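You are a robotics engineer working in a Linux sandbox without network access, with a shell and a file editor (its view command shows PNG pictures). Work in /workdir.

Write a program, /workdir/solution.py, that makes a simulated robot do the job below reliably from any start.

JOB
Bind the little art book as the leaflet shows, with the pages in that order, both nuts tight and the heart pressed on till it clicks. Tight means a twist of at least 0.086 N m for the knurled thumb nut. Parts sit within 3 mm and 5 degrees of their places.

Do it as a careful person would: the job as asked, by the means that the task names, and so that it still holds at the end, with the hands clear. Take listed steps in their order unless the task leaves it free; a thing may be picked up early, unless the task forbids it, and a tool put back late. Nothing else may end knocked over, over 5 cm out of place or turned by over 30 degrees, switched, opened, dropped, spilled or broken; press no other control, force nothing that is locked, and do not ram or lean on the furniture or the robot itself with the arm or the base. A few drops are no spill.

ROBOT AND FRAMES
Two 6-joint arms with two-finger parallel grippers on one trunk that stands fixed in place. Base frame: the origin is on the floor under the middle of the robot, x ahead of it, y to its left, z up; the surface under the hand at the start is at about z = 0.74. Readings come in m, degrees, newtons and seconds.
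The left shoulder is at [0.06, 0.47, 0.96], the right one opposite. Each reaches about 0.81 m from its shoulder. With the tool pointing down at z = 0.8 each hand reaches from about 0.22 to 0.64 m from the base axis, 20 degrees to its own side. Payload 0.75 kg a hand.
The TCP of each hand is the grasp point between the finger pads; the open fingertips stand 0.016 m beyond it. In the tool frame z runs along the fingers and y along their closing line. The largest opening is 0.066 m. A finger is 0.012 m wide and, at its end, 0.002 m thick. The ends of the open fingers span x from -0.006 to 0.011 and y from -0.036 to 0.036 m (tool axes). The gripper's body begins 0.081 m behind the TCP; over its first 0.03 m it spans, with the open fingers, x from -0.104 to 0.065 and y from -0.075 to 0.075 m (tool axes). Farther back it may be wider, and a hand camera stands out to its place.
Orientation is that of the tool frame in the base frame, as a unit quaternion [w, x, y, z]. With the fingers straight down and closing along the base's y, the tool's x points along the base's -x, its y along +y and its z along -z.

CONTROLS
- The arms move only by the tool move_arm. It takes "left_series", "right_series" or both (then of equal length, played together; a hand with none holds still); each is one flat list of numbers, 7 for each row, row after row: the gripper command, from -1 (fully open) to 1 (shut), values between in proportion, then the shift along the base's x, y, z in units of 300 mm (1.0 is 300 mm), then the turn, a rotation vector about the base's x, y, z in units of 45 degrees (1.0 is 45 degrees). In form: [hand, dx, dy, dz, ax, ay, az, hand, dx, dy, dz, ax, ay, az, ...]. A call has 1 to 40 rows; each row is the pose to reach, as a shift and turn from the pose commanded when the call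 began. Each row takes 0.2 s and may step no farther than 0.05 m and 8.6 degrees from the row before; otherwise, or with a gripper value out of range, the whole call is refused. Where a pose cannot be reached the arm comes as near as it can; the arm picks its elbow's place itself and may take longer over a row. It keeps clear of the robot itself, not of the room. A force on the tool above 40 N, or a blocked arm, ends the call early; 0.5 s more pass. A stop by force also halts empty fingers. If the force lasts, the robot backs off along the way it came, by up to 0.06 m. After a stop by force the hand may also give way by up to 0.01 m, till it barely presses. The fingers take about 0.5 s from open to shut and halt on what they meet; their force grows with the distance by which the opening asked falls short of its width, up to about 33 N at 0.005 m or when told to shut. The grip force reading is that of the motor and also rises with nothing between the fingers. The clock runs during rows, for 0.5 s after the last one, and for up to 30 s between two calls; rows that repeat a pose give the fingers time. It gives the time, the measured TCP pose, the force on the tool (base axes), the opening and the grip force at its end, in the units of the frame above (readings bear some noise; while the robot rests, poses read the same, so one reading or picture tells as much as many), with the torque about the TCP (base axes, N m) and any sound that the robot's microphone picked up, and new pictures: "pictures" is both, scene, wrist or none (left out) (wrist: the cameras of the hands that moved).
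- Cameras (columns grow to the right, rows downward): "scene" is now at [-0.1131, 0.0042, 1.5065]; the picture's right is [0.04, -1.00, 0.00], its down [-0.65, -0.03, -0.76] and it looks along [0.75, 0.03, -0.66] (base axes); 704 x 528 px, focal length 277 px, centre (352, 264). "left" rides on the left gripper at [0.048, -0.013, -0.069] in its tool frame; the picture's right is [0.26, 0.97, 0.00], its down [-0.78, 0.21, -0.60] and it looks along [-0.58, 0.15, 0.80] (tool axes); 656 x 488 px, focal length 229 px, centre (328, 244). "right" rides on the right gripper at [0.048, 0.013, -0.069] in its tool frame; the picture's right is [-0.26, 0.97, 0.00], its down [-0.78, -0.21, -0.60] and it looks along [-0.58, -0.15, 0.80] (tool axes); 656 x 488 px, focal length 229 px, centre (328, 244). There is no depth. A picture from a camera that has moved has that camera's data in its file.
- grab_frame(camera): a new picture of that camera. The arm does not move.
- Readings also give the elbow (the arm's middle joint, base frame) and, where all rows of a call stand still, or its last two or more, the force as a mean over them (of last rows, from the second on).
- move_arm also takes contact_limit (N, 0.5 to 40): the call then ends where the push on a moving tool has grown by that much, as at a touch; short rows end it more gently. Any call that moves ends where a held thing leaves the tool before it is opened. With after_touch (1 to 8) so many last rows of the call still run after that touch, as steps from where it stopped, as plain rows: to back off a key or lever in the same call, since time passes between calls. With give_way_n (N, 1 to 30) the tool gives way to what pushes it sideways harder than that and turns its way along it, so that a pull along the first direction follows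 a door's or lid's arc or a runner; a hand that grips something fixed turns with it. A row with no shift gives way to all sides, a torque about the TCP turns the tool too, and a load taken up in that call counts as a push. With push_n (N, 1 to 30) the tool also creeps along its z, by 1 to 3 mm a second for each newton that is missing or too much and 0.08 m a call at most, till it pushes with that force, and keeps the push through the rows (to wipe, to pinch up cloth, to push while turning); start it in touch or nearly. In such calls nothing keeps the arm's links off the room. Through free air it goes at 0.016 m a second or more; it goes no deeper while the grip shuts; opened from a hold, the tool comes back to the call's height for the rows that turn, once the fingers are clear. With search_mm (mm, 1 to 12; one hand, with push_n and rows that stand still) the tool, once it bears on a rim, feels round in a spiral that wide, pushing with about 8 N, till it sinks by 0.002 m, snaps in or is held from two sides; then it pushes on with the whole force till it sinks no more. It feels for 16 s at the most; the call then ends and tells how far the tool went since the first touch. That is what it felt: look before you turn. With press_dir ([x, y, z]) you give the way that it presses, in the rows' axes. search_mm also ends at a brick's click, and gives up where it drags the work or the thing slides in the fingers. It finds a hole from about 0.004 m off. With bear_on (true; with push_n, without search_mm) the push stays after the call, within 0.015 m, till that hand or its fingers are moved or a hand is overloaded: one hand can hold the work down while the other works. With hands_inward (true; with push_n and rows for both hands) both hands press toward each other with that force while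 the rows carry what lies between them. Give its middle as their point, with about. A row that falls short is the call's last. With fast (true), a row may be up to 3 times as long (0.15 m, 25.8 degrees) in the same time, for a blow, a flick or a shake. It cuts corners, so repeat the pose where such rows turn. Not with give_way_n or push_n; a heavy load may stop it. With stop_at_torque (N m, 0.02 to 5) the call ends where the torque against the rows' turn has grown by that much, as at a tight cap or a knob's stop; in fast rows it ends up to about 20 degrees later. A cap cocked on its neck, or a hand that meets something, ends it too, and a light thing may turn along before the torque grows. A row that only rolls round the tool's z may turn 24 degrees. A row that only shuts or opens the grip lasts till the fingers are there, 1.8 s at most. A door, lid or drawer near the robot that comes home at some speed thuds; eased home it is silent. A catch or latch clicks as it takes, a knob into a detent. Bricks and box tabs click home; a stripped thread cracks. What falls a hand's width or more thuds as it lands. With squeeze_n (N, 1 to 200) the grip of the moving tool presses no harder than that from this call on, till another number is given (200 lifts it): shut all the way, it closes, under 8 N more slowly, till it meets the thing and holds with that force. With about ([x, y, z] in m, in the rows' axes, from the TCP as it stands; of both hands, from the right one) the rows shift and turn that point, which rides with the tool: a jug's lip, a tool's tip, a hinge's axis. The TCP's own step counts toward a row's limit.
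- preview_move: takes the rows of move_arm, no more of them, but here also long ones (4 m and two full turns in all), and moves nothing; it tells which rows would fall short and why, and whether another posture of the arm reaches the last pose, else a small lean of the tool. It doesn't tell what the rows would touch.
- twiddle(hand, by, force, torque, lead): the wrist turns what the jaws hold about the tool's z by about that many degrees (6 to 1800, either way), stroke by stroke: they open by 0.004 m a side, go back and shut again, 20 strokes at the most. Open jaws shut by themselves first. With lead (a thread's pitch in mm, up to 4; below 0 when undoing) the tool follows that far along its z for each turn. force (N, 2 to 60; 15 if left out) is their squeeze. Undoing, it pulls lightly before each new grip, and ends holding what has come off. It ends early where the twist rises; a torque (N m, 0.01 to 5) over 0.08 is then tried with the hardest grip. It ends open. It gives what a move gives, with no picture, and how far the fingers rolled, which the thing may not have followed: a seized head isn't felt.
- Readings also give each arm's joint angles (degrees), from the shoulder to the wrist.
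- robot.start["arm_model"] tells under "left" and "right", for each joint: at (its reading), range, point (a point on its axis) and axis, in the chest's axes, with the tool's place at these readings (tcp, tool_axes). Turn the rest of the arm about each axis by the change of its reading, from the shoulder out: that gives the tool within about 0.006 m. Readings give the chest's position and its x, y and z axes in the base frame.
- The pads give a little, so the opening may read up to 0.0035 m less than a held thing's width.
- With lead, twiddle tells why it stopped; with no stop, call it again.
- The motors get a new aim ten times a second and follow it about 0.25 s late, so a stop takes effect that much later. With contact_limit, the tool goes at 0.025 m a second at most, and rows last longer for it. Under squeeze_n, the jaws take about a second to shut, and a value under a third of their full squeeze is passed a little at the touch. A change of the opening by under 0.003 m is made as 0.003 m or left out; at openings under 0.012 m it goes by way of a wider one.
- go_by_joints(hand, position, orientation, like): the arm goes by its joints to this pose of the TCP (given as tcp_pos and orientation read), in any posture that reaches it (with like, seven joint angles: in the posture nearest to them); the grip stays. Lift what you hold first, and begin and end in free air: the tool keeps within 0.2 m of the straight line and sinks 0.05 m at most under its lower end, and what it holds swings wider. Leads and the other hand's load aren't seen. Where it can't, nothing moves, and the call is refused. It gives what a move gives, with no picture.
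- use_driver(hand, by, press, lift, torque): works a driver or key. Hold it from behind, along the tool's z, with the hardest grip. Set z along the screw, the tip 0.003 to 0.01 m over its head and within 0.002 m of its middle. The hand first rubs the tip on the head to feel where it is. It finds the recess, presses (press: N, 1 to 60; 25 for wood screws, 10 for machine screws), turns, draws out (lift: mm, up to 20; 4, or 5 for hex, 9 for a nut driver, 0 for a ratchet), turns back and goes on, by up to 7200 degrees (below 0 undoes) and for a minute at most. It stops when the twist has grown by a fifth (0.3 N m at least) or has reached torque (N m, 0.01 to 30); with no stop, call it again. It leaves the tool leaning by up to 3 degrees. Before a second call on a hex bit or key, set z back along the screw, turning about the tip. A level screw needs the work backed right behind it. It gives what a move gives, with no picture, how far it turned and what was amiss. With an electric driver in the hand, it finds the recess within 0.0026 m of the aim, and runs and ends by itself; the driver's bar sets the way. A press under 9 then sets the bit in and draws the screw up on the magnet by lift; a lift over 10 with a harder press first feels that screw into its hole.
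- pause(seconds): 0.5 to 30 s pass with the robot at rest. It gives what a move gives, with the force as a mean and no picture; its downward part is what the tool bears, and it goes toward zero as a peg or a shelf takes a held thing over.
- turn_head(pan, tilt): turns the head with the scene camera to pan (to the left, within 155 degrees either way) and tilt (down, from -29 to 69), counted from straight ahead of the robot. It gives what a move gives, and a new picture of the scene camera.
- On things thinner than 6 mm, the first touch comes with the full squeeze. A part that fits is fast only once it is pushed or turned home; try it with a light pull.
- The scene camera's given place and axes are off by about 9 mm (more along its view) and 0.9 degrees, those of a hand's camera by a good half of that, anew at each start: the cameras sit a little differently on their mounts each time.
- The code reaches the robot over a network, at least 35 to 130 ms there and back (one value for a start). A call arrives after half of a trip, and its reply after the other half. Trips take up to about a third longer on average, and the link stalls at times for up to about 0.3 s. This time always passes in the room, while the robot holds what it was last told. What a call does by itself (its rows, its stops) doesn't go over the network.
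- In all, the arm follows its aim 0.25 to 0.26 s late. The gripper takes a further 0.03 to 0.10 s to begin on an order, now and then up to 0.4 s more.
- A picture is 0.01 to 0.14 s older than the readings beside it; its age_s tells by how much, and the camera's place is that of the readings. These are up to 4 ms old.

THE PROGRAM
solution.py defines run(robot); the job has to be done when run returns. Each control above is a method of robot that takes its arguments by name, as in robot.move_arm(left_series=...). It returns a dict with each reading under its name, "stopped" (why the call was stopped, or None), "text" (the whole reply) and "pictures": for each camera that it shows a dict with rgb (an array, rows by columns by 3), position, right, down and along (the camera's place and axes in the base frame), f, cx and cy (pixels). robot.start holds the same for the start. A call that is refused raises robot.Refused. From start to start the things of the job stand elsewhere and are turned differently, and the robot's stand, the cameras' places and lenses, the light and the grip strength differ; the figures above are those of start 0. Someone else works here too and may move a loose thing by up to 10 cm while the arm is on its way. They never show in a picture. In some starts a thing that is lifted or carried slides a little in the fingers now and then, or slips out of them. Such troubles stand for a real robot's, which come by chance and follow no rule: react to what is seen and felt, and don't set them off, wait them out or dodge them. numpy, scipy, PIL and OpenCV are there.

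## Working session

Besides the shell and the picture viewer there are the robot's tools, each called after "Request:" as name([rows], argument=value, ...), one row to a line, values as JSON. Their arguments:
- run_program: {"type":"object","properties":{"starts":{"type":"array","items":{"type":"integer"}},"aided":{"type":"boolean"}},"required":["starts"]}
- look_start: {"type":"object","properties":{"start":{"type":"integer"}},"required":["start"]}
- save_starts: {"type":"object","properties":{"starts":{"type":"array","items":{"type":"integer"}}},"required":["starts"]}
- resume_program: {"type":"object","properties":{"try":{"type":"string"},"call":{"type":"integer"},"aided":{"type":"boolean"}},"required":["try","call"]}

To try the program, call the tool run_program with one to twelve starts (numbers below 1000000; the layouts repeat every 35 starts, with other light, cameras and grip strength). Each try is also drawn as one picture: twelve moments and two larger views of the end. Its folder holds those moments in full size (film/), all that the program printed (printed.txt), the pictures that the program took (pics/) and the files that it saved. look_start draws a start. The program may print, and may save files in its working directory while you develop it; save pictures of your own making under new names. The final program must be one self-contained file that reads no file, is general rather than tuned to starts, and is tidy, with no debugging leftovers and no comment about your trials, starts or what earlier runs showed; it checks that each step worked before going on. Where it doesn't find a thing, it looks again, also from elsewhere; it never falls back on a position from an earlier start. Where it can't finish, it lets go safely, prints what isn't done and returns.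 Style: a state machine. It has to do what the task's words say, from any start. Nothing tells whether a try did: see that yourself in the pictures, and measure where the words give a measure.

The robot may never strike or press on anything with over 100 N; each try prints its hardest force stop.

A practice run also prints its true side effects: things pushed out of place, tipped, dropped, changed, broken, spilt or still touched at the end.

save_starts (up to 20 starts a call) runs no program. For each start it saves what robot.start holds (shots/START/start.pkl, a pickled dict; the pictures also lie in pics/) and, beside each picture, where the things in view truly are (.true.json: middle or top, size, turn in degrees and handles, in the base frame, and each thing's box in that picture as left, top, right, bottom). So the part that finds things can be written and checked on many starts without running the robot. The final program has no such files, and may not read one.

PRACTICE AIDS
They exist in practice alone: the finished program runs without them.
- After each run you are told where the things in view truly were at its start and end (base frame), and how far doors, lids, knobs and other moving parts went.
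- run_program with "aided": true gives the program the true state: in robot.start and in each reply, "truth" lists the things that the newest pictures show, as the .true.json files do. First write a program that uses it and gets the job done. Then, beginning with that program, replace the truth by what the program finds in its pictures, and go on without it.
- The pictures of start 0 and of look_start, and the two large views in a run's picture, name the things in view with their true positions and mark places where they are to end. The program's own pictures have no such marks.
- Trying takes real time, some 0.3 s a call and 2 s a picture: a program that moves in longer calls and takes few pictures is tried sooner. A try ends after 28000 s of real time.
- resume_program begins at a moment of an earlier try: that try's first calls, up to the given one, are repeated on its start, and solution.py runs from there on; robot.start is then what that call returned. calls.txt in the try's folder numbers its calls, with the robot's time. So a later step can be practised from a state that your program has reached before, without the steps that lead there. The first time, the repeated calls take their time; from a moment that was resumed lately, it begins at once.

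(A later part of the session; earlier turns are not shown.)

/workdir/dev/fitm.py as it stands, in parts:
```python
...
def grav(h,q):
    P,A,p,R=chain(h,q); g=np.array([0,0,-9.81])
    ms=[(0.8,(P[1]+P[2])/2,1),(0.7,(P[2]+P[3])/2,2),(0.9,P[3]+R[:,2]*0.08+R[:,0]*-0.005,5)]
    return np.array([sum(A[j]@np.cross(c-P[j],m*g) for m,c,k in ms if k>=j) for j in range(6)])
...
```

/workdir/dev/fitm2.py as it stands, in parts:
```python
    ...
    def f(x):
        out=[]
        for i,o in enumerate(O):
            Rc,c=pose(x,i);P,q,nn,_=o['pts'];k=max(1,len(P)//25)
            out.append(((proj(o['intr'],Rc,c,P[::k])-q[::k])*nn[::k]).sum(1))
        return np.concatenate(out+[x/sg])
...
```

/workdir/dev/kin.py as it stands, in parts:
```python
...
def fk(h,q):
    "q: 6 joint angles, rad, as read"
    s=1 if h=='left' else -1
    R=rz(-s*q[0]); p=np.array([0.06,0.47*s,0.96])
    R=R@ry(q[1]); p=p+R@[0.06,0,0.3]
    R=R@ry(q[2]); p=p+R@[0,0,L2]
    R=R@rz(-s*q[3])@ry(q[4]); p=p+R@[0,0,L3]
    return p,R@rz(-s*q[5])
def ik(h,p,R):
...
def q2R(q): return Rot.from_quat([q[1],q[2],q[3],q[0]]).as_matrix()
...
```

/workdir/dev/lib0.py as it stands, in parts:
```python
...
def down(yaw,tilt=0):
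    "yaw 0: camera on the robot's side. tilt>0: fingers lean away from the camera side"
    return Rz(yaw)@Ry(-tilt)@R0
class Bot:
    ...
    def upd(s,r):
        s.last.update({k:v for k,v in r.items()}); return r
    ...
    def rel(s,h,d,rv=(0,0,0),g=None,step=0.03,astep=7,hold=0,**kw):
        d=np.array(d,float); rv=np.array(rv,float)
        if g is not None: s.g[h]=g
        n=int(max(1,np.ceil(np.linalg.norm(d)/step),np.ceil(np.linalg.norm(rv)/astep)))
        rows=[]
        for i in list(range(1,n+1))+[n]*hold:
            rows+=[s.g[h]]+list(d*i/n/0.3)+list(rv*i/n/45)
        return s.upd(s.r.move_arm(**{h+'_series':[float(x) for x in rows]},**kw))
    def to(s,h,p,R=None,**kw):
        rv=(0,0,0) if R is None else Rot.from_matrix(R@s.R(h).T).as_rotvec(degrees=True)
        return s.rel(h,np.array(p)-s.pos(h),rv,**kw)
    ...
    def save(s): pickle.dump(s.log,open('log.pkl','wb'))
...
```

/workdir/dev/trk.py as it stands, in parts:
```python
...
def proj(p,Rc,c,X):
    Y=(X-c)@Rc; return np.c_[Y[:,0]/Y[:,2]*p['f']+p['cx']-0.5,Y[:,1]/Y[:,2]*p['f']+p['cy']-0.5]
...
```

```bash
cd /workdir; (for s in 1 2; do for h in left right; do python3 dev/fitm2.py runs/006_start$s $h base base,g; done; done) > /tmp/a & (for s in 3 7; do for h in left right; do python3 dev/fitm2.py runs/006_start$s $h base base,g; done; done) > /tmp/b; wait; cat /tmp/a /tmp/b
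cat > dev/band.py <<'EOF'
import sys; sys.path.insert(0,'/workdir/dev')
from fitm import *
for s in (1,2,3,7):
    A=pickle.load(open(f'runs/006_start{s}/trk.pkl','rb'))
    for h in('left','right'):
        O=[o for o in A if o['h']==h]
        Q=np.array([kin.ik(h,np.array(o['read'][h+'_tcp_pos']),kin.q2R(o['read'][h+'_orientation'])) for o in O]); C=np.array([kin.ik(h,*o['cmd']) for o in O]); D=C-np.array([kin.ik(h,*o['prev']) for o in O])
        E=np.degrees(C-Q); G=np.array([grav(h,q) for q in Q]); out=[]
        for j in range(6):
            m=abs(np.degrees(D[:,j]))>0.25; X=np.c_[np.ones(len(O)),np.sign(D[:,j])][m]; c=np.linalg.lstsq(X,E[m,j],rcond=None)[0]
            out.append('%5.2f±%.2f(%.2f)'%(c[0],c[1],np.std(X@c-E[m,j])))
        print(s,h[0],' '.join(out))
EOF
python3 dev/band.py
```

```text
left ['base'] px 0.17 cost 42 x [-0.3   0.07  0.08  1.33 -0.13  0.65  0.11 -0.46 -0.    5.12 -3.1  -5.26 -0.02  0.    0.13 -0.19  0.21  0.46]
left ['base', 'g'] px 0.17 cost 42 x [-0.3  -0.01  0.14  1.33 -0.15  0.65  0.11 -0.45 -0.    5.07 -3.08 -5.07 -0.01  0.03  0.13 -0.17  0.21  0.51 -0.    0.   -0.01 -0.    0.06  0.13]
right ['base'] px 0.18 cost 21 x [ 0.98  0.14 -0.   -4.25 -1.39 -2.16 -0.52 -0.56 -0.07  6.64  5.83 -7.38 -0.55 -0.05  0.42 -0.93  1.08  0.66]
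right ['base', 'g'] px 0.16 cost 20 x [ 0.98 -0.33  0.17 -4.23 -1.5  -2.16 -0.52 -0.56 -0.07  6.48  5.81 -4.92 -0.57  0.02  0.42 -0.87  1.07  1.13  0.    0.02  0.01  0.68  0.62  0.19]
left ['base'] px 0.16 cost 45 x [-0.54  0.04  0.36  2.3   2.52 -0.61  0.12  0.42  0.04 -1.52 -3.14  1.57  0.05 -0.01  0.24  3.29  0.5   0.57]
left ['base', 'g'] px 0.16 cost 41 x [-0.55 -0.22  0.56  2.36  2.71 -0.61  0.09  0.39  0.04 -1.37 -3.22  0.48  0.1   0.    0.24  3.3   0.48 -0.11 -0.    0.02 -0.08 -0.08 -0.23  0.31]
right ['base'] px 0.19 cost 32 x [ 0.43  0.02  0.   -1.69  1.62 -0.36  0.28 -0.1  -0.03 -1.87  2.4  -2.11 -0.29 -0.04  0.19  1.83  0.02  0.11]
right ['base', 'g'] px 0.17 cost 30 x [ 0.44  0.4  -0.45 -1.68  1.39 -0.36  0.27 -0.08 -0.03 -2.02  2.33 -0.73 -0.28 -0.07  0.19  1.79 -0.03  0.97 -0.   -0.03  0.15  0.21  0.26  0.59]
left ['base'] px 0.15 cost 45 x [-0.49  0.11  0.09  2.11 -0.73 -2.88  0.13  0.37  0.06  9.01 -0.79 -0.71 -0.14 -0.08  0.21 -0.43  0.12  0.41]
left ['base', 'g'] px 0.15 cost 43 x [-0.49  0.12  0.15  2.11 -0.73 -2.88  0.13  0.36  0.06  9.02 -0.81  0.07 -0.16 -0.1   0.22 -0.45  0.15  0.65 -0.    0.01 -0.03  0.27  0.23  0.19]
right ['base'] px 0.13 cost 20 x [-0.16  0.23 -0.23  0.99 -1.3  -1.75  0.64 -0.23 -0.01 -2.34 -5.69  4.12 -0.04 -0.1  -0.07 -1.7  -0.44  0.22]
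right ['base', 'g'] px 0.12 cost 20 x [-0.16 -0.21 -0.07  1.   -1.32 -1.75  0.64 -0.23 -0.01 -2.38 -5.69  4.62 -0.15  0.   -0.07 -1.61 -0.41  0.27 -0.    0.02 -0.01  0.08  0.16  0.32]
left ['base'] px 0.20 cost 50 x [-1.34  0.75 -0.19  6.27 -0.01  0.22  0.23 -1.02 -0.01 -0.26  0.04 -0.28 -0.32 -0.67  0.57  0.04  1.48  0.22]
left ['base', 'g'] px 0.17 cost 44 x [-1.35  0.21  0.11  6.27  0.08  0.23  0.23 -1.01 -0.01 -0.35  0.   -0.61 -0.28 -0.49  0.57  0.19  1.42 -0.07  0.    0.04 -0.07  0.02  0.08  1.09]
right ['base'] px 0.16 cost 34 x [ 0.53 -0.76  0.23 -2.24  0.3   1.28 -0.28  0.13  0.   -3.72  3.2  -4.18 -0.5   0.5   0.23  0.46  0.39  0.42]
right ['base', 'g'] px 0.15 cost 33 x [ 0.53 -0.07 -0.1  -2.24  0.19  1.28 -0.27  0.13  0.   -3.78  3.22 -3.1  -0.35  0.4   0.23  0.38  0.27  1.1  -0.   -0.04  0.06  0.25  0.26 -0.14]
1 l  0.00±0.22(0.16) -0.63±0.35(0.15) -0.48±0.48(0.43) -0.02±0.14(0.24)  0.03±0.06(0.28)  0.06±0.34(0.29)
1 r  0.05±0.18(0.09) -1.17±0.61(0.09) -0.56±0.38(0.15) -0.02±0.09(0.13) -0.06±0.10(0.16)  0.06±0.32(0.24)
2 l -0.00±0.18(0.14) -0.81±0.39(0.17) -0.55±0.43(0.34)  0.19±0.15(0.17) -0.08±0.15(0.23) -0.06±0.23(0.26)
2 r  0.01±0.08(0.16) -1.18±0.71(0.12) -0.62±0.42(0.25) -0.02±0.17(0.21)  0.00±0.06(0.21) -0.02±0.28(0.20)
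3 l -0.04±0.19(0.09) -0.79±0.42(0.16) -0.44±0.39(0.17)  0.16±0.17(0.22) -0.02±0.04(0.15) -0.09±0.27(0.23)
3 r -0.03±0.18(0.06) -0.99±0.52(0.14) -0.57±0.38(0.14)  0.12±0.15(0.16) -0.10±0.09(0.17) -0.08±0.37(0.17)
7 l  0.00±0.19(0.18) -0.92±0.49(0.17) -0.46±0.34(0.21)  0.14±0.11(0.18) -0.10±0.14(0.22) -0.05±0.29(0.30)
7 r  0.04±0.15(0.14) -1.20±0.70(0.29) -0.76±0.39(0.61) -0.08±0.16(0.16)  0.06±0.19(0.39)  0.05±0.34(0.25)
```

```bash
cd /workdir
cat > dev/band.py <<'EOF'
import sys; sys.path.insert(0,'/workdir/dev')
from fitm import *
from PIL import Image, ImageDraw
W=Image.new('RGB',(1500,800),'white'); d=ImageDraw.Draw(W)
AE=[];AG=[];AD=[]
for s,col in zip((1,2,3,7),('red','green','blue','black')):
    A=pickle.load(open(f'runs/006_start{s}/trk.pkl','rb'))
    for h in('left','right'):
        O=[o for o in A if o['h']==h]
        Q=np.array([kin.ik(h,np.array(o['read'][h+'_tcp_pos']),kin.q2R(o['read'][h+'_orientation'])) for o in O]); C=np.array([kin.ik(h,*o['cmd']) for o in O]); D=C-np.array([kin.ik(h,*o['prev']) for o in O])
        E=np.degrees(C-Q); G=np.array([grav(h,q) for q in Q]); AE+=[E];AG+=[G];AD+=[np.degrees(D)]
E=np.vstack(AE);G=np.vstack(AG);D=np.vstack(AD)
for j in range(6):
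    g=G[:,j]; lo,hi=g.min(),g.max()+1e-6
    for e,x,dd in zip(E[:,j],g,D[:,j]):
        if abs(dd)<0.25: continue
        u=(j%3)*500+20+460*(x-lo)/(hi-lo); v=(j//3)*400+(100 if j in(1,2) else 200)-e*120
        d.ellipse([u-2,v-2,u+2,v+2],fill='red' if dd>0 else 'blue')
    v=(j//3)*400+(100 if j in(1,2) else 200); d.line([(j%3)*500,v,(j%3)*500+490,v],fill='grey'); d.text(((j%3)*500+5,(j//3)*400+5),'J%d g %.2f..%.2f'%(j,lo,hi),fill='black')
    m=abs(D[:,j])>0.25; sg=np.sign(D[:,j]); X=np.c_[np.ones(len(g)),g,sg,sg*abs(g)][m]
    r=least_squares(lambda c:X@c-E[m,j],np.zeros(4),loss='cauchy',f_scale=0.15); print(j,np.round(r.x,3).tolist(),np.median(abs(r.fun))*1.48)
W.save('/tmp/m.png')
EOF
python3 dev/band.py
```

```text
0 [-0.002, 0.0, 0.181, 0.0] 0.1262466514971853
1 [-0.146, -0.139, 0.104, 0.081] 0.13328265329296535
2 [0.457, -0.3, 0.201, 0.053] 0.24274146760433207
3 [0.016, -0.671, 0.047, 0.343] 0.16899193136805246
4 [0.001, -0.24, 0.008, 0.394] 0.20297007602234213
5 [-0.01, 2.932, 0.364, -11.611] 0.26088833628836294
```

View /tmp/m.png

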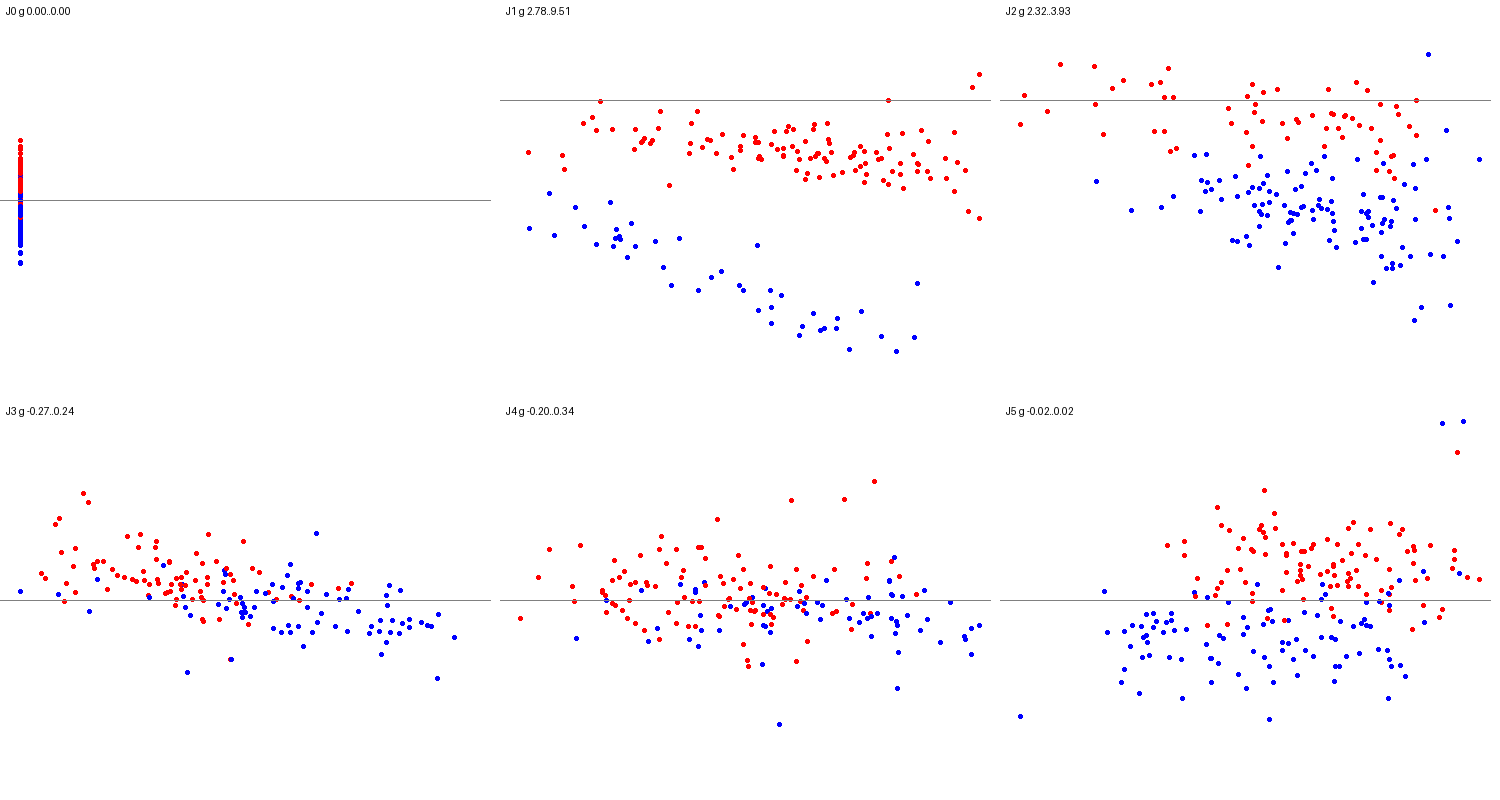

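```bash
cd /workdir; cat > solution.py <<'EOF'
import sys; sys.path.insert(0,'/workdir/dev')
from lib0 import *
def run(robot):
    b=Bot(robot)
    h='left'
    p=np.array([0.36,0.10,0.86]); R=down(90,-20)
    b.to(h,p+[0,0,0.1],down(90,0)); b.to(h,p,R); b.to(h,p,R)
    def sh(t): l=b.last; print('%-6s'%t,l['t'],np.round((np.array(l[h+'_tcp_pos'])-p)*1000,1),l[h+'_joint angles'],l[h+'_force'])
    for i in range(8): b.upd(robot.pause(seconds=1)); sh('pause')
    for i in range(12): b.rel(h,(0,0,0)); sh('null1')
    for i in range(8): b.rel(h,(0,0,0),hold=8); sh('null9')
    for i in range(12): b.rel(h,(0,0,0.00001)); sh('tiny')
    for i in range(12): b.rel(h,(0,0,-0.001)); sh('dn1')
    for i in range(8): b.rel(h,(0,0,-0.001),contact_limit=10); sh('dn1c')
    for i in range(6): b.rel('right',(0,0,0.001)); sh('other')
EOF
```

```text
(no output)
```

Request:
run_program(starts=[1], aided=true)

```text
start 1: the program ran to its end; ended at 75 s after 69 calls; force stops 0; side effects: none; picture: runs/007_start1/film.png
truly, at the start (base frame, m): back cover middle [0.516, 0.11, 0.777], turned -170.0 degrees; painted page middle [0.404, 0.288, 0.756], turned -87.0 degrees; spacer strip middle [0.278, -0.21, 0.755], turned -89.0 degrees; painted page middle [0.3, 0.431, 0.756], turned -91.0 degrees; spacer strip middle [0.324, -0.209, 0.755], turned -89.0 degrees; painted page middle [0.412, -0.062, 0.756], turned -87.0 degrees; spacer strip middle [0.37, -0.208, 0.755], turned -89.0 degrees; painted page middle [0.5, 0.436, 0.756], turned -91.0 degrees; spacer strip middle [0.416, -0.207, 0.755], turned -89.0 degrees; painted page middle [0.312, -0.064, 0.756], turned -87.0 degrees; spacer strip middle [0.462, -0.206, 0.755], turned -89.0 degrees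; painted page middle [0.304, 0.286, 0.756], turned -91.0 degrees; spacer strip middle [0.508, -0.204, 0.755], turned -89.0 degrees; painted page middle [0.4, 0.433, 0.756], turned -87.0 degrees; spacer strip middle [0.554, -0.203, 0.755], turned -89.0 degrees; front cover middle [0.512, -0.059, 0.757], turned -89.0 degrees
truly, at the end (base frame, m): back cover middle [0.516, 0.11, 0.777], turned -170.0 degrees; painted page middle [0.404, 0.288, 0.756], turned -87.0 degrees; spacer strip middle [0.278, -0.21, 0.755], turned -89.0 degrees; painted page middle [0.3, 0.431, 0.756], turned -91.0 degrees; spacer strip middle [0.324, -0.209, 0.755], turned -89.0 degrees; painted page middle [0.412, -0.062, 0.756], turned -87.0 degrees; spacer strip middle [0.37, -0.208, 0.755], turned -89.0 degrees; painted page middle [0.5, 0.436, 0.756], turned -91.0 degrees; spacer strip middle [0.416, -0.207, 0.755], turned -89.0 degrees; painted page middle [0.312, -0.064, 0.756], turned -87.0 degrees; spacer strip middle [0.462, -0.206, 0.755], turned -89.0 degrees; painted page middle [0.304, 0.286, 0.756], turned -91.0 degrees; spacer strip middle [0.508, -0.204, 0.755], turned -89.0 degrees; painted page middle [0.4, 0.433, 0.756], turned -87.0 degrees; spacer strip middle [0.554, -0.203, 0.755], turned -89.0 degrees; front cover middle [0.512, -0.059, 0.757], turned -89.0 degrees
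.8, 121.6] [-0.5, 0.9, -0.2]
tiny   55.2 [-0.8  1.6 -2.6] [45.0, 23.5, 0.0, 100.2, 20.8, 43.8, 121.6] [-0.4, 0.1, 0.5]
dn1    55.9 [-0.6  1.4 -2.6] [45.0, 23.5, 0.0, 100.2, 20.8, 43.7, 121.6] [1.2, -1.1, -0.6]
dn1    56.7 [ 0.   1.3 -2.4] [45.0, 23.5, 0.0, 100.2, 20.9, 43.5, 121.5] [0.4, -0.5, 0.4]
dn1    57.5 [ 0.3  0.9 -2.3] [45.0, 23.5, 0.0, 100.2, 21.0, 43.4, 121.3] [0.9, -0.7, 1.0]
dn1    58.2 [ 0.4  0.8 -2.7] [44.9, 23.5, 0.0, 100.3, 21.1, 43.2, 121.2] [0.5, -1.0, 1.0]
dn1    59.0 [ 0.3  0.9 -3.2] [44.9, 23.5, 0.0, 100.4, 21.2, 43.1, 121.1] [0.5, -0.4, 1.4]
dn1    59.8 [ 0.2  0.7 -3.4] [44.9, 23.5, 0.0, 100.5, 21.3, 42.8, 121.0] [0.8, -0.8, 1.5]
dn1    60.5 [ 0.2  0.7 -3.5] [44.9, 23.5, 0.0, 100.5, 21.3, 42.8, 120.9] [0.4, 0.2, 1.6]
dn1    61.3 [ 0.3  0.8 -4.8] [44.9, 23.7, 0.0, 100.6, 21.4, 42.6, 120.8] [0.3, -0.4, 0.9]
dn1    62.1 [ 0.5  1.  -6.6] [44.9, 23.9, 0.0, 100.6, 21.4, 42.5, 120.8] [-0.2, 0.2, 1.1]
dn1    62.8 [ 0.4  0.9 -7. ] [44.9, 23.9, 0.0, 100.7, 21.5, 42.3, 120.7] [0.5, -0.6, 2.3]
dn1    63.6 [ 0.7  0.7 -7.6] [44.9, 24.0, 0.0, 100.7, 21.6, 42.1, 120.6] [-0.1, -1.1, 1.7]
dn1    64.4 [ 0.6  0.5 -8.8] [44.9, 24.1, 0.0, 100.8, 21.6, 42.0, 120.5] [-0.9, -0.5, 1.3]
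dn1c   65.1 [ 0.9  0.5 -9.2] [44.9, 24.1, 0.0, 100.8, 21.7, 41.9, 120.4] [0.3, -0.8, 1.1]
dn1c   65.9 [ 0.7  1.  -9.8] [44.9, 24.2, 0.0, 100.9, 21.7, 41.7, 120.4] [0.3, -1.3, 1.1]
dn1c   66.7 [  1.    0.6 -11.4] [44.9, 24.4, 0.0, 100.9, 21.8, 41.5, 120.4] [-0.6, 0.4, 0.9]
dn1c   67.4 [  0.9   0.6 -11.8] [44.9, 24.4, 0.0, 101.0, 21.8, 41.4, 120.3] [0.8, -1.4, 0.8]
dn1c   68.2 [  0.8   0.9 -13.3] [44.9, 24.5, 0.0, 101.1, 21.9, 41.2, 120.1] [-0.2, -1.1, 1.1]
dn1c   69.0 [  0.6   1.  -14.4] [44.9, 24.7, 0.0, 101.1, 21.9, 41.2, 120.1] [-0.7, -0.6, 1.1]
dn1c   69.7 [  1.    0.7 -16.1] [44.9, 24.9, 0.0, 101.1, 22.0, 40.9, 120.0] [0.5, -0.1, 0.6]
dn1c   70.5 [  0.7   0.9 -17. ] [44.9, 25.0, 0.0, 101.2, 22.1, 40.8, 120.0] [0.4, -1.2, 1.8]
other  71.2 [  0.6   1.  -17.2] [44.9, 25.0, 0.0, 101.2, 22.1, 40.8, 120.0] [0.3, -0.8, 1.7]
other  72.0 [  0.5   1.  -17.3] [44.9, 25.0, 0.0, 101.2, 22.1, 40.8, 120.0] [0.6, 0.2, 0.9]
other  72.8 [  0.4   1.1 -17.5] [44.9, 25.0, 0.0, 101.2, 22.1, 40.8, 120.0] [0.6, -0.5, 1.7]
other  73.5 [  0.5   1.2 -17.7] [44.9, 25.0, 0.0, 101.2, 22.1, 40.8, 120.0] [-0.2, -0.4, 1.2]
other  74.3 [  0.4   1.3 -17.9] [44.9, 25.0, 0.0, 101.2, 22.1, 40.8, 120.0] [-0.8, 0.9, 0.4]
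other  75.1 [  0.3   1.3 -18. ] [44.9, 25.0, 0.0, 101.3, 22.1, 40.8, 119.9] [-0.1, -0.8, 0.9]
```

```bash
cd /workdir; head -48 runs/007_start1/printed.txt
```

```text
pause  7.0 [-0.6 -0.2 -1.6] [45.2, 23.5, 0.0, 99.9, 20.7, 43.7, 121.8] [0.5, -0.7, 0.8]
pause  8.5 [-0.7  0.  -1.7] [45.1, 23.5, 0.0, 100.0, 20.7, 43.7, 121.8] [1.2, -1.0, -0.2]
pause  10.1 [-0.7  0.1 -1.8] [45.1, 23.5, 0.0, 100.0, 20.7, 43.7, 121.8] [2.0, -1.3, 0.7]
pause  11.6 [-0.8  0.3 -2. ] [45.1, 23.5, 0.0, 100.0, 20.7, 43.7, 121.8] [0.2, -1.2, 0.0]
pause  13.2 [-0.8  0.4 -2.1] [45.1, 23.5, 0.0, 100.0, 20.8, 43.8, 121.8] [1.1, -1.2, 0.9]
pause  14.7 [-0.8  0.5 -2.2] [45.1, 23.5, 0.0, 100.1, 20.8, 43.8, 121.8] [0.8, -1.4, 0.4]
pause  16.3 [-0.9  0.7 -2.3] [45.1, 23.5, 0.0, 100.1, 20.8, 43.8, 121.8] [0.8, -0.2, -0.1]
pause  17.9 [-0.9  0.8 -2.3] [45.1, 23.5, 0.0, 100.1, 20.8, 43.8, 121.8] [0.7, 0.0, 0.7]
null1  18.6 [-0.9  0.8 -2.4] [45.1, 23.5, 0.0, 100.1, 20.8, 43.8, 121.8] [-0.2, -0.1, -0.5]
null1  19.4 [-0.9  0.8 -2.4] [45.1, 23.5, 0.0, 100.1, 20.8, 43.8, 121.7] [-0.7, -0.3, 0.2]
null1  20.1 [-0.9  0.7 -2.3] [45.1, 23.5, 0.0, 100.1, 20.8, 43.8, 121.7] [0.3, -0.9, 0.3]
null1  20.9 [-0.9  0.7 -2.3] [45.1, 23.5, 0.0, 100.1, 20.8, 43.8, 121.7] [-0.9, -0.5, -0.5]
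null1  21.7 [-0.9  0.8 -2.4] [45.1, 23.5, 0.0, 100.1, 20.8, 43.8, 121.7] [0.7, -1.0, -0.1]
null1  22.4 [-0.9  0.8 -2.4] [45.1, 23.5, 0.0, 100.1, 20.8, 43.8, 121.7] [-0.6, -0.4, -0.4]
null1  23.2 [-0.9  0.8 -2.4] [45.1, 23.5, 0.0, 100.1, 20.8, 43.8, 121.7] [0.7, -0.7, 0.8]
null1  24.0 [-0.9  0.9 -2.4] [45.1, 23.5, 0.0, 100.1, 20.8, 43.8, 121.7] [-0.2, -0.1, -0.3]
null1  24.7 [-0.9  0.9 -2.4] [45.1, 23.5, 0.0, 100.1, 20.8, 43.8, 121.7] [0.2, -0.4, -0.6]
null1  25.5 [-0.9  0.9 -2.4] [45.0, 23.5, 0.0, 100.1, 20.8, 43.8, 121.7] [0.3, -0.1, 0.0]
null1  26.3 [-0.9  1.  -2.5] [45.0, 23.5, 0.0, 100.1, 20.8, 43.8, 121.7] [-0.6, -1.6, 0.3]
null1  27.0 [-0.9  1.  -2.5] [45.0, 23.5, 0.0, 100.2, 20.8, 43.8, 121.7] [0.3, -0.9, 0.5]
null9  29.4 [-0.8  1.1 -2.5] [45.0, 23.5, 0.0, 100.2, 20.8, 43.8, 121.7] [0.4, -0.1, 0.3]
null9  31.8 [-0.8  1.2 -2.5] [45.0, 23.5, 0.0, 100.2, 20.8, 43.8, 121.7] [-0.1, -1.1, 0.7]
null9  34.1 [-0.8  1.2 -2.6] [45.0, 23.5, 0.0, 100.2, 20.8, 43.8, 121.7] [0.3, -1.1, 0.2]
null9  36.5 [-1.   1.3 -2.6] [45.0, 23.5, 0.0, 100.2, 20.8, 43.8, 121.7] [-0.1, -0.1, 0.4]
null9  38.9 [-1.   1.3 -2.6] [45.0, 23.5, 0.0, 100.2, 20.8, 43.8, 121.7] [-0.7, 0.1, 0.3]
null9  41.2 [-0.9  1.4 -2.6] [45.0, 23.5, 0.0, 100.2, 20.8, 43.8, 121.7] [-1.2, -0.3, -0.1]
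null9  43.6 [-0.9  1.4 -2.6] [45.0, 23.5, 0.0, 100.2, 20.8, 43.8, 121.7] [0.3, -1.1, -0.7]
null9  46.0 [-0.9  1.5 -2.6] [45.0, 23.5, 0.0, 100.2, 20.8, 43.8, 121.7] [0.0, 0.2, -0.2]
tiny   46.7 [-0.9  1.5 -2.6] [45.0, 23.5, 0.0, 100.2, 20.8, 43.8, 121.7] [0.4, -0.4, 0.2]
tiny   47.5 [-0.9  1.5 -2.6] [45.0, 23.5, 0.0, 100.2, 20.8, 43.8, 121.7] [-0.4, -0.4, -0.3]
tiny   48.3 [-0.9  1.5 -2.6] [45.0, 23.5, 0.0, 100.2, 20.8, 43.8, 121.7] [-0.5, -0.1, -0.5]
tiny   49.0 [-0.9  1.5 -2.6] [45.0, 23.5, 0.0, 100.2, 20.8, 43.8, 121.7] [-0.3, -1.4, -0.1]
tiny   49.8 [-0.9  1.5 -2.6] [45.0, 23.5, 0.0, 100.2, 20.8, 43.8, 121.7] [-0.9, 0.2, -0.4]
tiny   50.6 [-0.9  1.5 -2.6] [45.0, 23.5, 0.0, 100.2, 20.8, 43.8, 121.7] [-0.4, 0.5, -0.3]
tiny   51.3 [-0.8  1.5 -2.6] [45.0, 23.5, 0.0, 100.2, 20.8, 43.8, 121.7] [-0.5, -0.2, 0.0]
tiny   52.1 [-0.8  1.5 -2.6] [45.0, 23.5, 0.0, 100.2, 20.8, 43.8, 121.6] [1.3, -0.2, 0.3]
tiny   52.9 [-0.8  1.5 -2.6] [45.0, 23.5, 0.0, 100.2, 20.8, 43.8, 121.6] [1.0, 0.7, -0.5]
tiny   53.6 [-0.8  1.5 -2.6] [45.0, 23.5, 0.0, 100.2, 20.8, 43.8, 121.6] [-0.5, -0.3, -0.6]
tiny   54.4 [-0.8  1.6 -2.6] [45.0, 23.5, 0.0, 100.2, 20.8, 43.8, 121.6] [-0.5, 0.9, -0.2]
tiny   55.2 [-0.8  1.6 -2.6] [45.0, 23.5, 0.0, 100.2, 20.8, 43.8, 121.6] [-0.4, 0.1, 0.5]
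dn1    55.9 [-0.6  1.4 -2.6] [45.0, 23.5, 0.0, 100.2, 20.8, 43.7, 121.6] [1.2, -1.1, -0.6]
dn1    56.7 [ 0.   1.3 -2.4] [45.0, 23.5, 0.0, 100.2, 20.9, 43.5, 121.5] [0.4, -0.5, 0.4]
dn1    57.5 [ 0.3  0.9 -2.3] [45.0, 23.5, 0.0, 100.2, 21.0, 43.4, 121.3] [0.9, -0.7, 1.0]
dn1    58.2 [ 0.4  0.8 -2.7] [44.9, 23.5, 0.0, 100.3, 21.1, 43.2, 121.2] [0.5, -1.0, 1.0]
dn1    59.0 [ 0.3  0.9 -3.2] [44.9, 23.5, 0.0, 100.4, 21.2, 43.1, 121.1] [0.5, -0.4, 1.4]
dn1    59.8 [ 0.2  0.7 -3.4] [44.9, 23.5, 0.0, 100.5, 21.3, 42.8, 121.0] [0.8, -0.8, 1.5]
dn1    60.5 [ 0.2  0.7 -3.5] [44.9, 23.5, 0.0, 100.5, 21.3, 42.8, 120.9] [0.4, 0.2, 1.6]
dn1    61.3 [ 0.3  0.8 -4.8] [44.9, 23.7, 0.0, 100.6, 21.4, 42.6, 120.8] [0.3, -0.4, 0.9]
```

```bash
cd /workdir; cat > dev/fing.py <<'EOF'
import sys; sys.path.insert(0,'/workdir/dev')
import numpy as np,pickle,cv2
from fitm import *
out=[]
for s in (1,2,3,7):
    log=pickle.load(open(f'runs/006_start{s}/log.pkl','rb')); A=pickle.load(open(f'runs/006_start{s}/trk.pkl','rb'))
    for h in('left','right'):
        O=[o for o in A if o['h']==h and o['e']<0.16 and o['n']>70]
        sg=1 if h=='left' else -1
        cm=np.array([47.8,-12.7*sg,-69.4])/1000; Rm=np.array([[.2559*sg,.9667,0],[-.7756,.2053*sg,-.5969],[-.5772,.1528*sg,.8022]]).T; u,_,vt=np.linalg.svd(Rm);Rm=u@vt
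        Q=np.array([kin.ik(h,o['c0']-o['R0']@Rm.T@cm,o['R0']@Rm.T) for o in O])
        def f(x):
            res=[];B=Rot.from_rotvec(x[12:15],degrees=True).as_matrix(); o0=np.array([0.06,0.47*sg,0.9]);Rk=Rot.from_rotvec(x[6:9],degrees=True).as_matrix()@Rm
            for i,o in enumerate(O):
                p,R=kin.fk(h,Q[i]+np.radians(x[:6])); p=o0+B@(p-o0)+x[15:]/1000; R=B@R
                P,q,nn,_=o['pts'];k=max(1,len(P)//40)
                res.append(((proj(o['intr'],R@Rk,p+R@(cm+x[9:12]/1000),P[::k])-q[::k])*nn[::k]).sum(1)*2)
            return np.concatenate(res+[x/np.r_[[3]*6,[.5]*3,[5]*3,[1]*3,[8]*3]])
        x=least_squares(f,np.zeros(18),loss='soft_l1').x
        for wide in (True,False):
            L=[l for l in log if l['cam']==h and (l['read'][h+'_grip_width']>0.03)==wide]
            V=np.array([l['pic']['rgb'] for l in L])
            out.append(dict(s=s,h=h,w=np.mean([l['read'][h+'_grip_width'] for l in L]),c=cm+x[9:12]/1000,R=Rot.from_rotvec(x[6:9],degrees=True).as_matrix()@Rm,mean=V.mean(0),mx=np.sort(V.max(3),0)[-2],x=x))
        print(s,h,x,out[-1]['w'])
pickle.dump(out,open('dev/fing.pkl','wb'))
EOF
python3 dev/fing.py; python3 -c "
import pickle,numpy as np,cv2
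o=pickle.load(open('dev/fing.pkl','rb'))
g=lambda m:(np.clip(m/150,0,1)**0.7*255).astype(np.uint8)
cv2.imwrite('/tmp/m.png',np.vstack([cv2.resize(g(o[4]['mean'])[120:],None,fx=2,fy=2),cv2.resize(g(o[5]['mean'])[120:],None,fx=2,fy=2)])[...,::-1])
"
```

```text
1 left [-0.39  0.1   0.06  1.33 -0.13  0.65  0.1  -0.45 -0.    5.06 -3.12 -5.34 -0.04 -0.01  0.04 -0.71  0.75  1.53] 0.0029625
1 right [ 1.25  0.15 -0.01 -4.25 -1.37 -2.18 -0.52 -0.59 -0.07  6.72  5.82 -7.42 -0.54 -0.08  0.13 -3.19  3.77  2.05] 0.0032375
2 left [-0.69  0.05  0.37  2.3   2.5  -0.6   0.12  0.42  0.04 -1.52 -3.15  1.67  0.05 -0.02  0.08 10.96  1.72  2.08] 0.0033
2 right [ 0.56 -0.01  0.   -1.7   1.61 -0.36  0.29 -0.09 -0.03 -1.9   2.44 -1.98 -0.33 -0.02  0.06  5.96  0.06  0.61] 0.0032624999999999998
3 left [-0.63  0.09  0.11  2.1  -0.74 -2.88  0.14  0.38  0.06  8.96 -0.74 -0.68 -0.14 -0.07  0.07 -1.4   0.39  1.43] 0.0032500000000000003
3 right [-0.21  0.3  -0.24  0.98 -1.31 -1.75  0.63 -0.23 -0.01 -2.34 -5.7   4.09 -0.02 -0.13 -0.02 -5.71 -1.46  0.91] 0.003125
7 left [-1.74  0.78 -0.19  6.28 -0.02  0.2   0.23 -1.04 -0.01 -0.2   0.02 -0.34 -0.34 -0.68  0.17  0.09  5.02  0.75] 0.0028875000000000003
7 right [ 0.67 -0.77  0.22 -2.25  0.33  1.27 -0.29  0.16  0.   -3.81  3.15 -4.27 -0.47  0.49  0.07  1.42  1.35  0.86] 0.00315
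```

View /tmp/m.png

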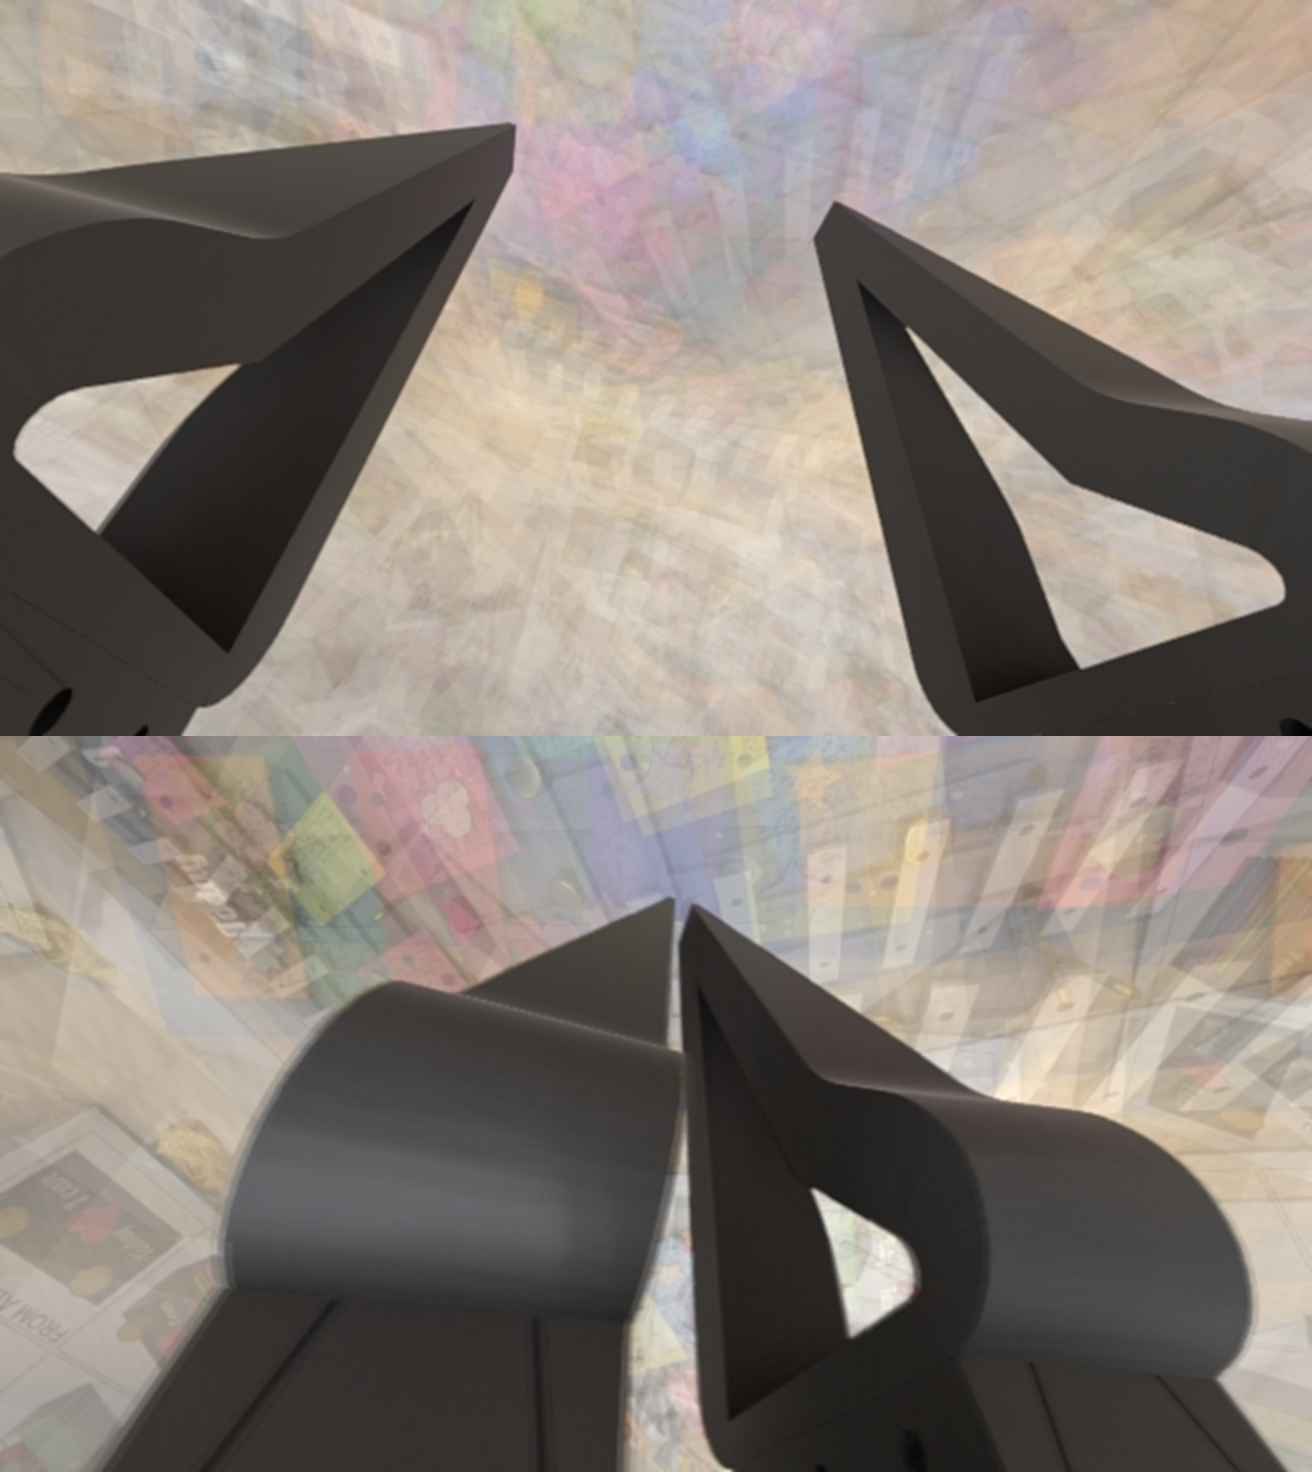

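```bash
cd /workdir; cat > dev/fing2.py <<'EOF'
import pickle,numpy as np,cv2
o=pickle.load(open('dev/fing.pkl','rb'))
g=lambda m:(np.clip(m/150,0,1)**0.7*255).astype(np.uint8)
def face(d,sgn,x0,x1,z0,z1,k,grid):
    X,Z=np.meshgrid(np.arange(x0,x1,1/k),np.arange(z0,z1,1/k)); P=np.stack([X,X*0+sgn*d['w']*500,Z],-1)/1000
    Y=(P-d['c'])@d['R']; im=cv2.remap(g(d['mean']),(Y[...,0]/Y[...,2]*229.3+327.5).astype('f'),(Y[...,1]/Y[...,2]*229.3+243.5).astype('f'),cv2.INTER_LINEAR)
    for x in range(x0,x1):
        if x%grid==0: im[::3,int((x-x0)*k)]=(255,255,0) if x else (255,0,0)
    for z in range(z0,z1):
        if z%grid==0: im[int((z-z0)*k),::3]=(255,255,0) if z else (255,0,0)
    return im
rows=[np.hstack([face(d,s,-15,15,-5,20,6,5) for d in o[::2]]) for s in(1,-1)]
big=np.hstack([face(o[i],s,-40,50,-75,25,4,10) for i,s in((4,1),(4,-1),(2,1),(2,-1))])
cv2.imwrite('/tmp/m.png',np.vstack(rows+[big])[...,::-1])
EOF
python3 dev/fing2.py
```

```text
(no output)
```

View /tmp/m.png

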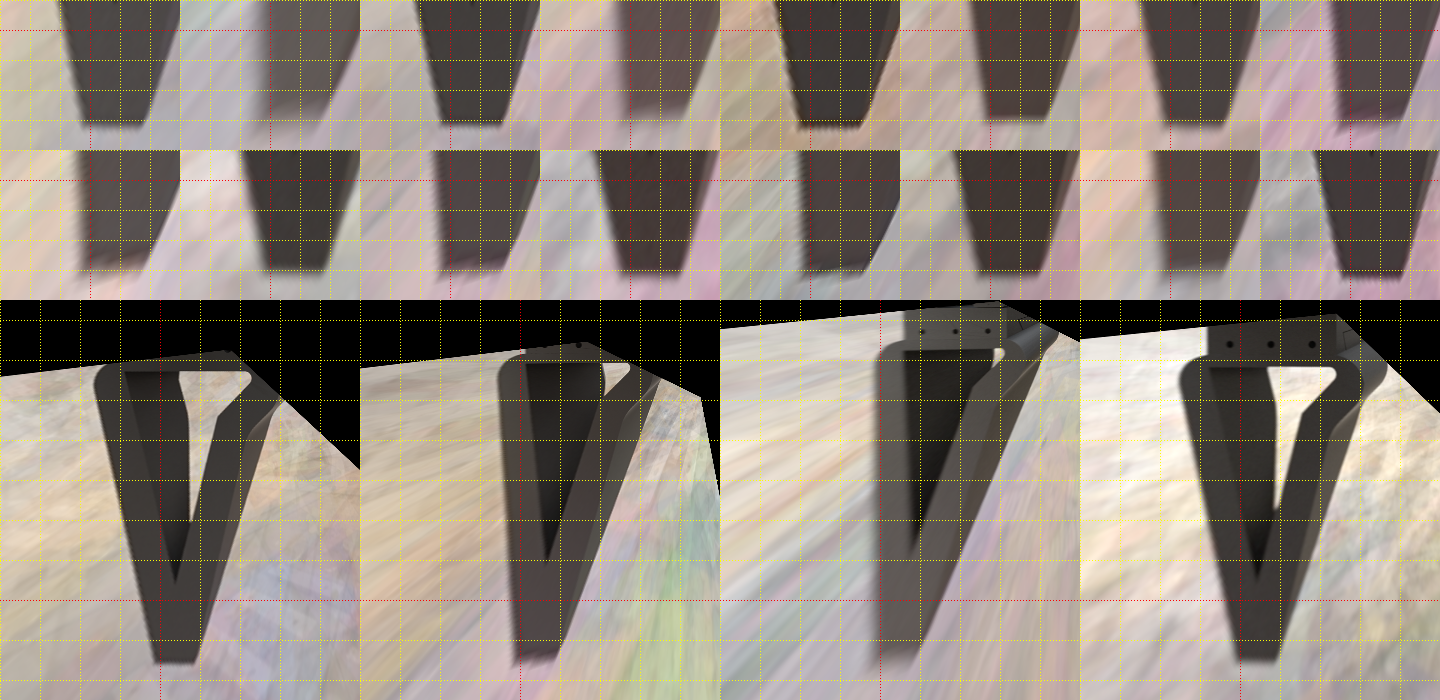

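```bash
cd /workdir; cat > dev/fing3.py <<'EOF'
import pickle,numpy as np,cv2
from scipy.ndimage import binary_fill_holes
np.set_printoptions(suppress=True,linewidth=220,precision=1)
o=pickle.load(open('dev/fing.pkl','rb'))
for d in o:
    m=cv2.GaussianBlur(d['mx'].astype('f'),(0,0),0.7); bg=np.median(m[:100]); k=(m<0.55*bg).astype(np.uint8)
    n,lab,st,_=cv2.connectedComponentsWithStats(k); k=np.isin(lab,[i for i in range(1,n) if st[i,4]>5000])
    n,lab,st,_=cv2.connectedComponentsWithStats((~k).astype(np.uint8))
    for i in range(1,n):
        if st[i,4]<12000 and st[i,1]+st[i,3]<487: k[lab==i]=True
    d['m']=k
def draw(d,H):
    im=np.zeros((488,656),np.uint8)
    for s in(1,-1):
        for V in H:
            P=V.copy();P[:,1]=s*(P[:,1]+d['w']*500); Y=(P/1000-d['c'])@d['R']; Y[:,2]=np.maximum(Y[:,2],0.004)
            uv=Y[:,:2]/Y[:,2:]*229.3+[327.5,243.5]
            cv2.fillConvexPoly(im,cv2.convexHull((uv*16).astype(np.int32)),1,8,4)
    return im>0
H=[np.array([[-1.3,0,15.7],[8.7,0,15.7],[8.7,1,15.7],[-13,4,-57],[22,4,-45],[22,20,-45],[-13,20,-57]],float),
   np.array([[-10,4,-60],[25,4,-48],[25,22,-48],[32,4,-56],[32,24,-56],[31,4,-66],[31,26,-66],[-8,5,-80],[28,5,-80],[28,40,-80]],float)]
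wt=np.ones((488,656));wt[330:]=0.3
def cost(H):
    c=0
    for d in o:
        a=draw(d,H); c+=(wt*((d['m']&~a)*2.0+(a&~d['m']))).sum()
    return c
c=cost(H)
for step in (4,2,2,1,1,0.5,0.5):
    for V in H:
        for i in range(len(V)):
            if V is H[0] and i<2: continue
            for j in range(3):
                for s in(step,-step):
                    while True:
                        V[i,j]+=s;c2=cost(H)
                        if c2<c-1: c=c2
                        else: V[i,j]-=s;break
    print(step,c/16)
print([V.tolist() for V in H])
v=[]
for d in o:
    a=draw(d,H); v.append(cv2.resize((np.dstack([a,d['m'],d['m']])*255).astype(np.uint8),None,fx=.6,fy=.6,interpolation=cv2.INTER_AREA))
cv2.imwrite('/tmp/m.png',np.vstack([np.hstack(v[i:i+4]) for i in range(0,16,4)]))
EOF
time python3 dev/fing3.py
```

```text
4 8877.199999999999
2 3491.8187500000004
2 3268.875
1 2846.9500000000003
1 2751.5437500000003
0.5 2537.775
0.5 2409.4249999999997
[[[-1.3, 0.0, 15.7], [8.7, 0.0, 15.7], [8.2, 6.0, 11.2], [-23.0, 6.0, -54.5], [5.5, 4.0, -34.5], [24.0, 28.0, -53.5], [-35.0, 24.0, -71.0]], [[-11.0, 5.5, 0.0], [27.0, 20.0, -48.0], [28.5, 26.0, -47.5], [29.0, 8.0, -50.5], [26.5, 26.0, -54.0], [-9.0, 6.0, -66.0], [18.0, 27.0, -68.5], [-12.0, 5.0, -80.0], [-12.0, 5.0, -80.0], [-38.0, 40.0, -98.5]]]
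real	0m8.219s
user	0m8.253s
sys	0m0.111s
```

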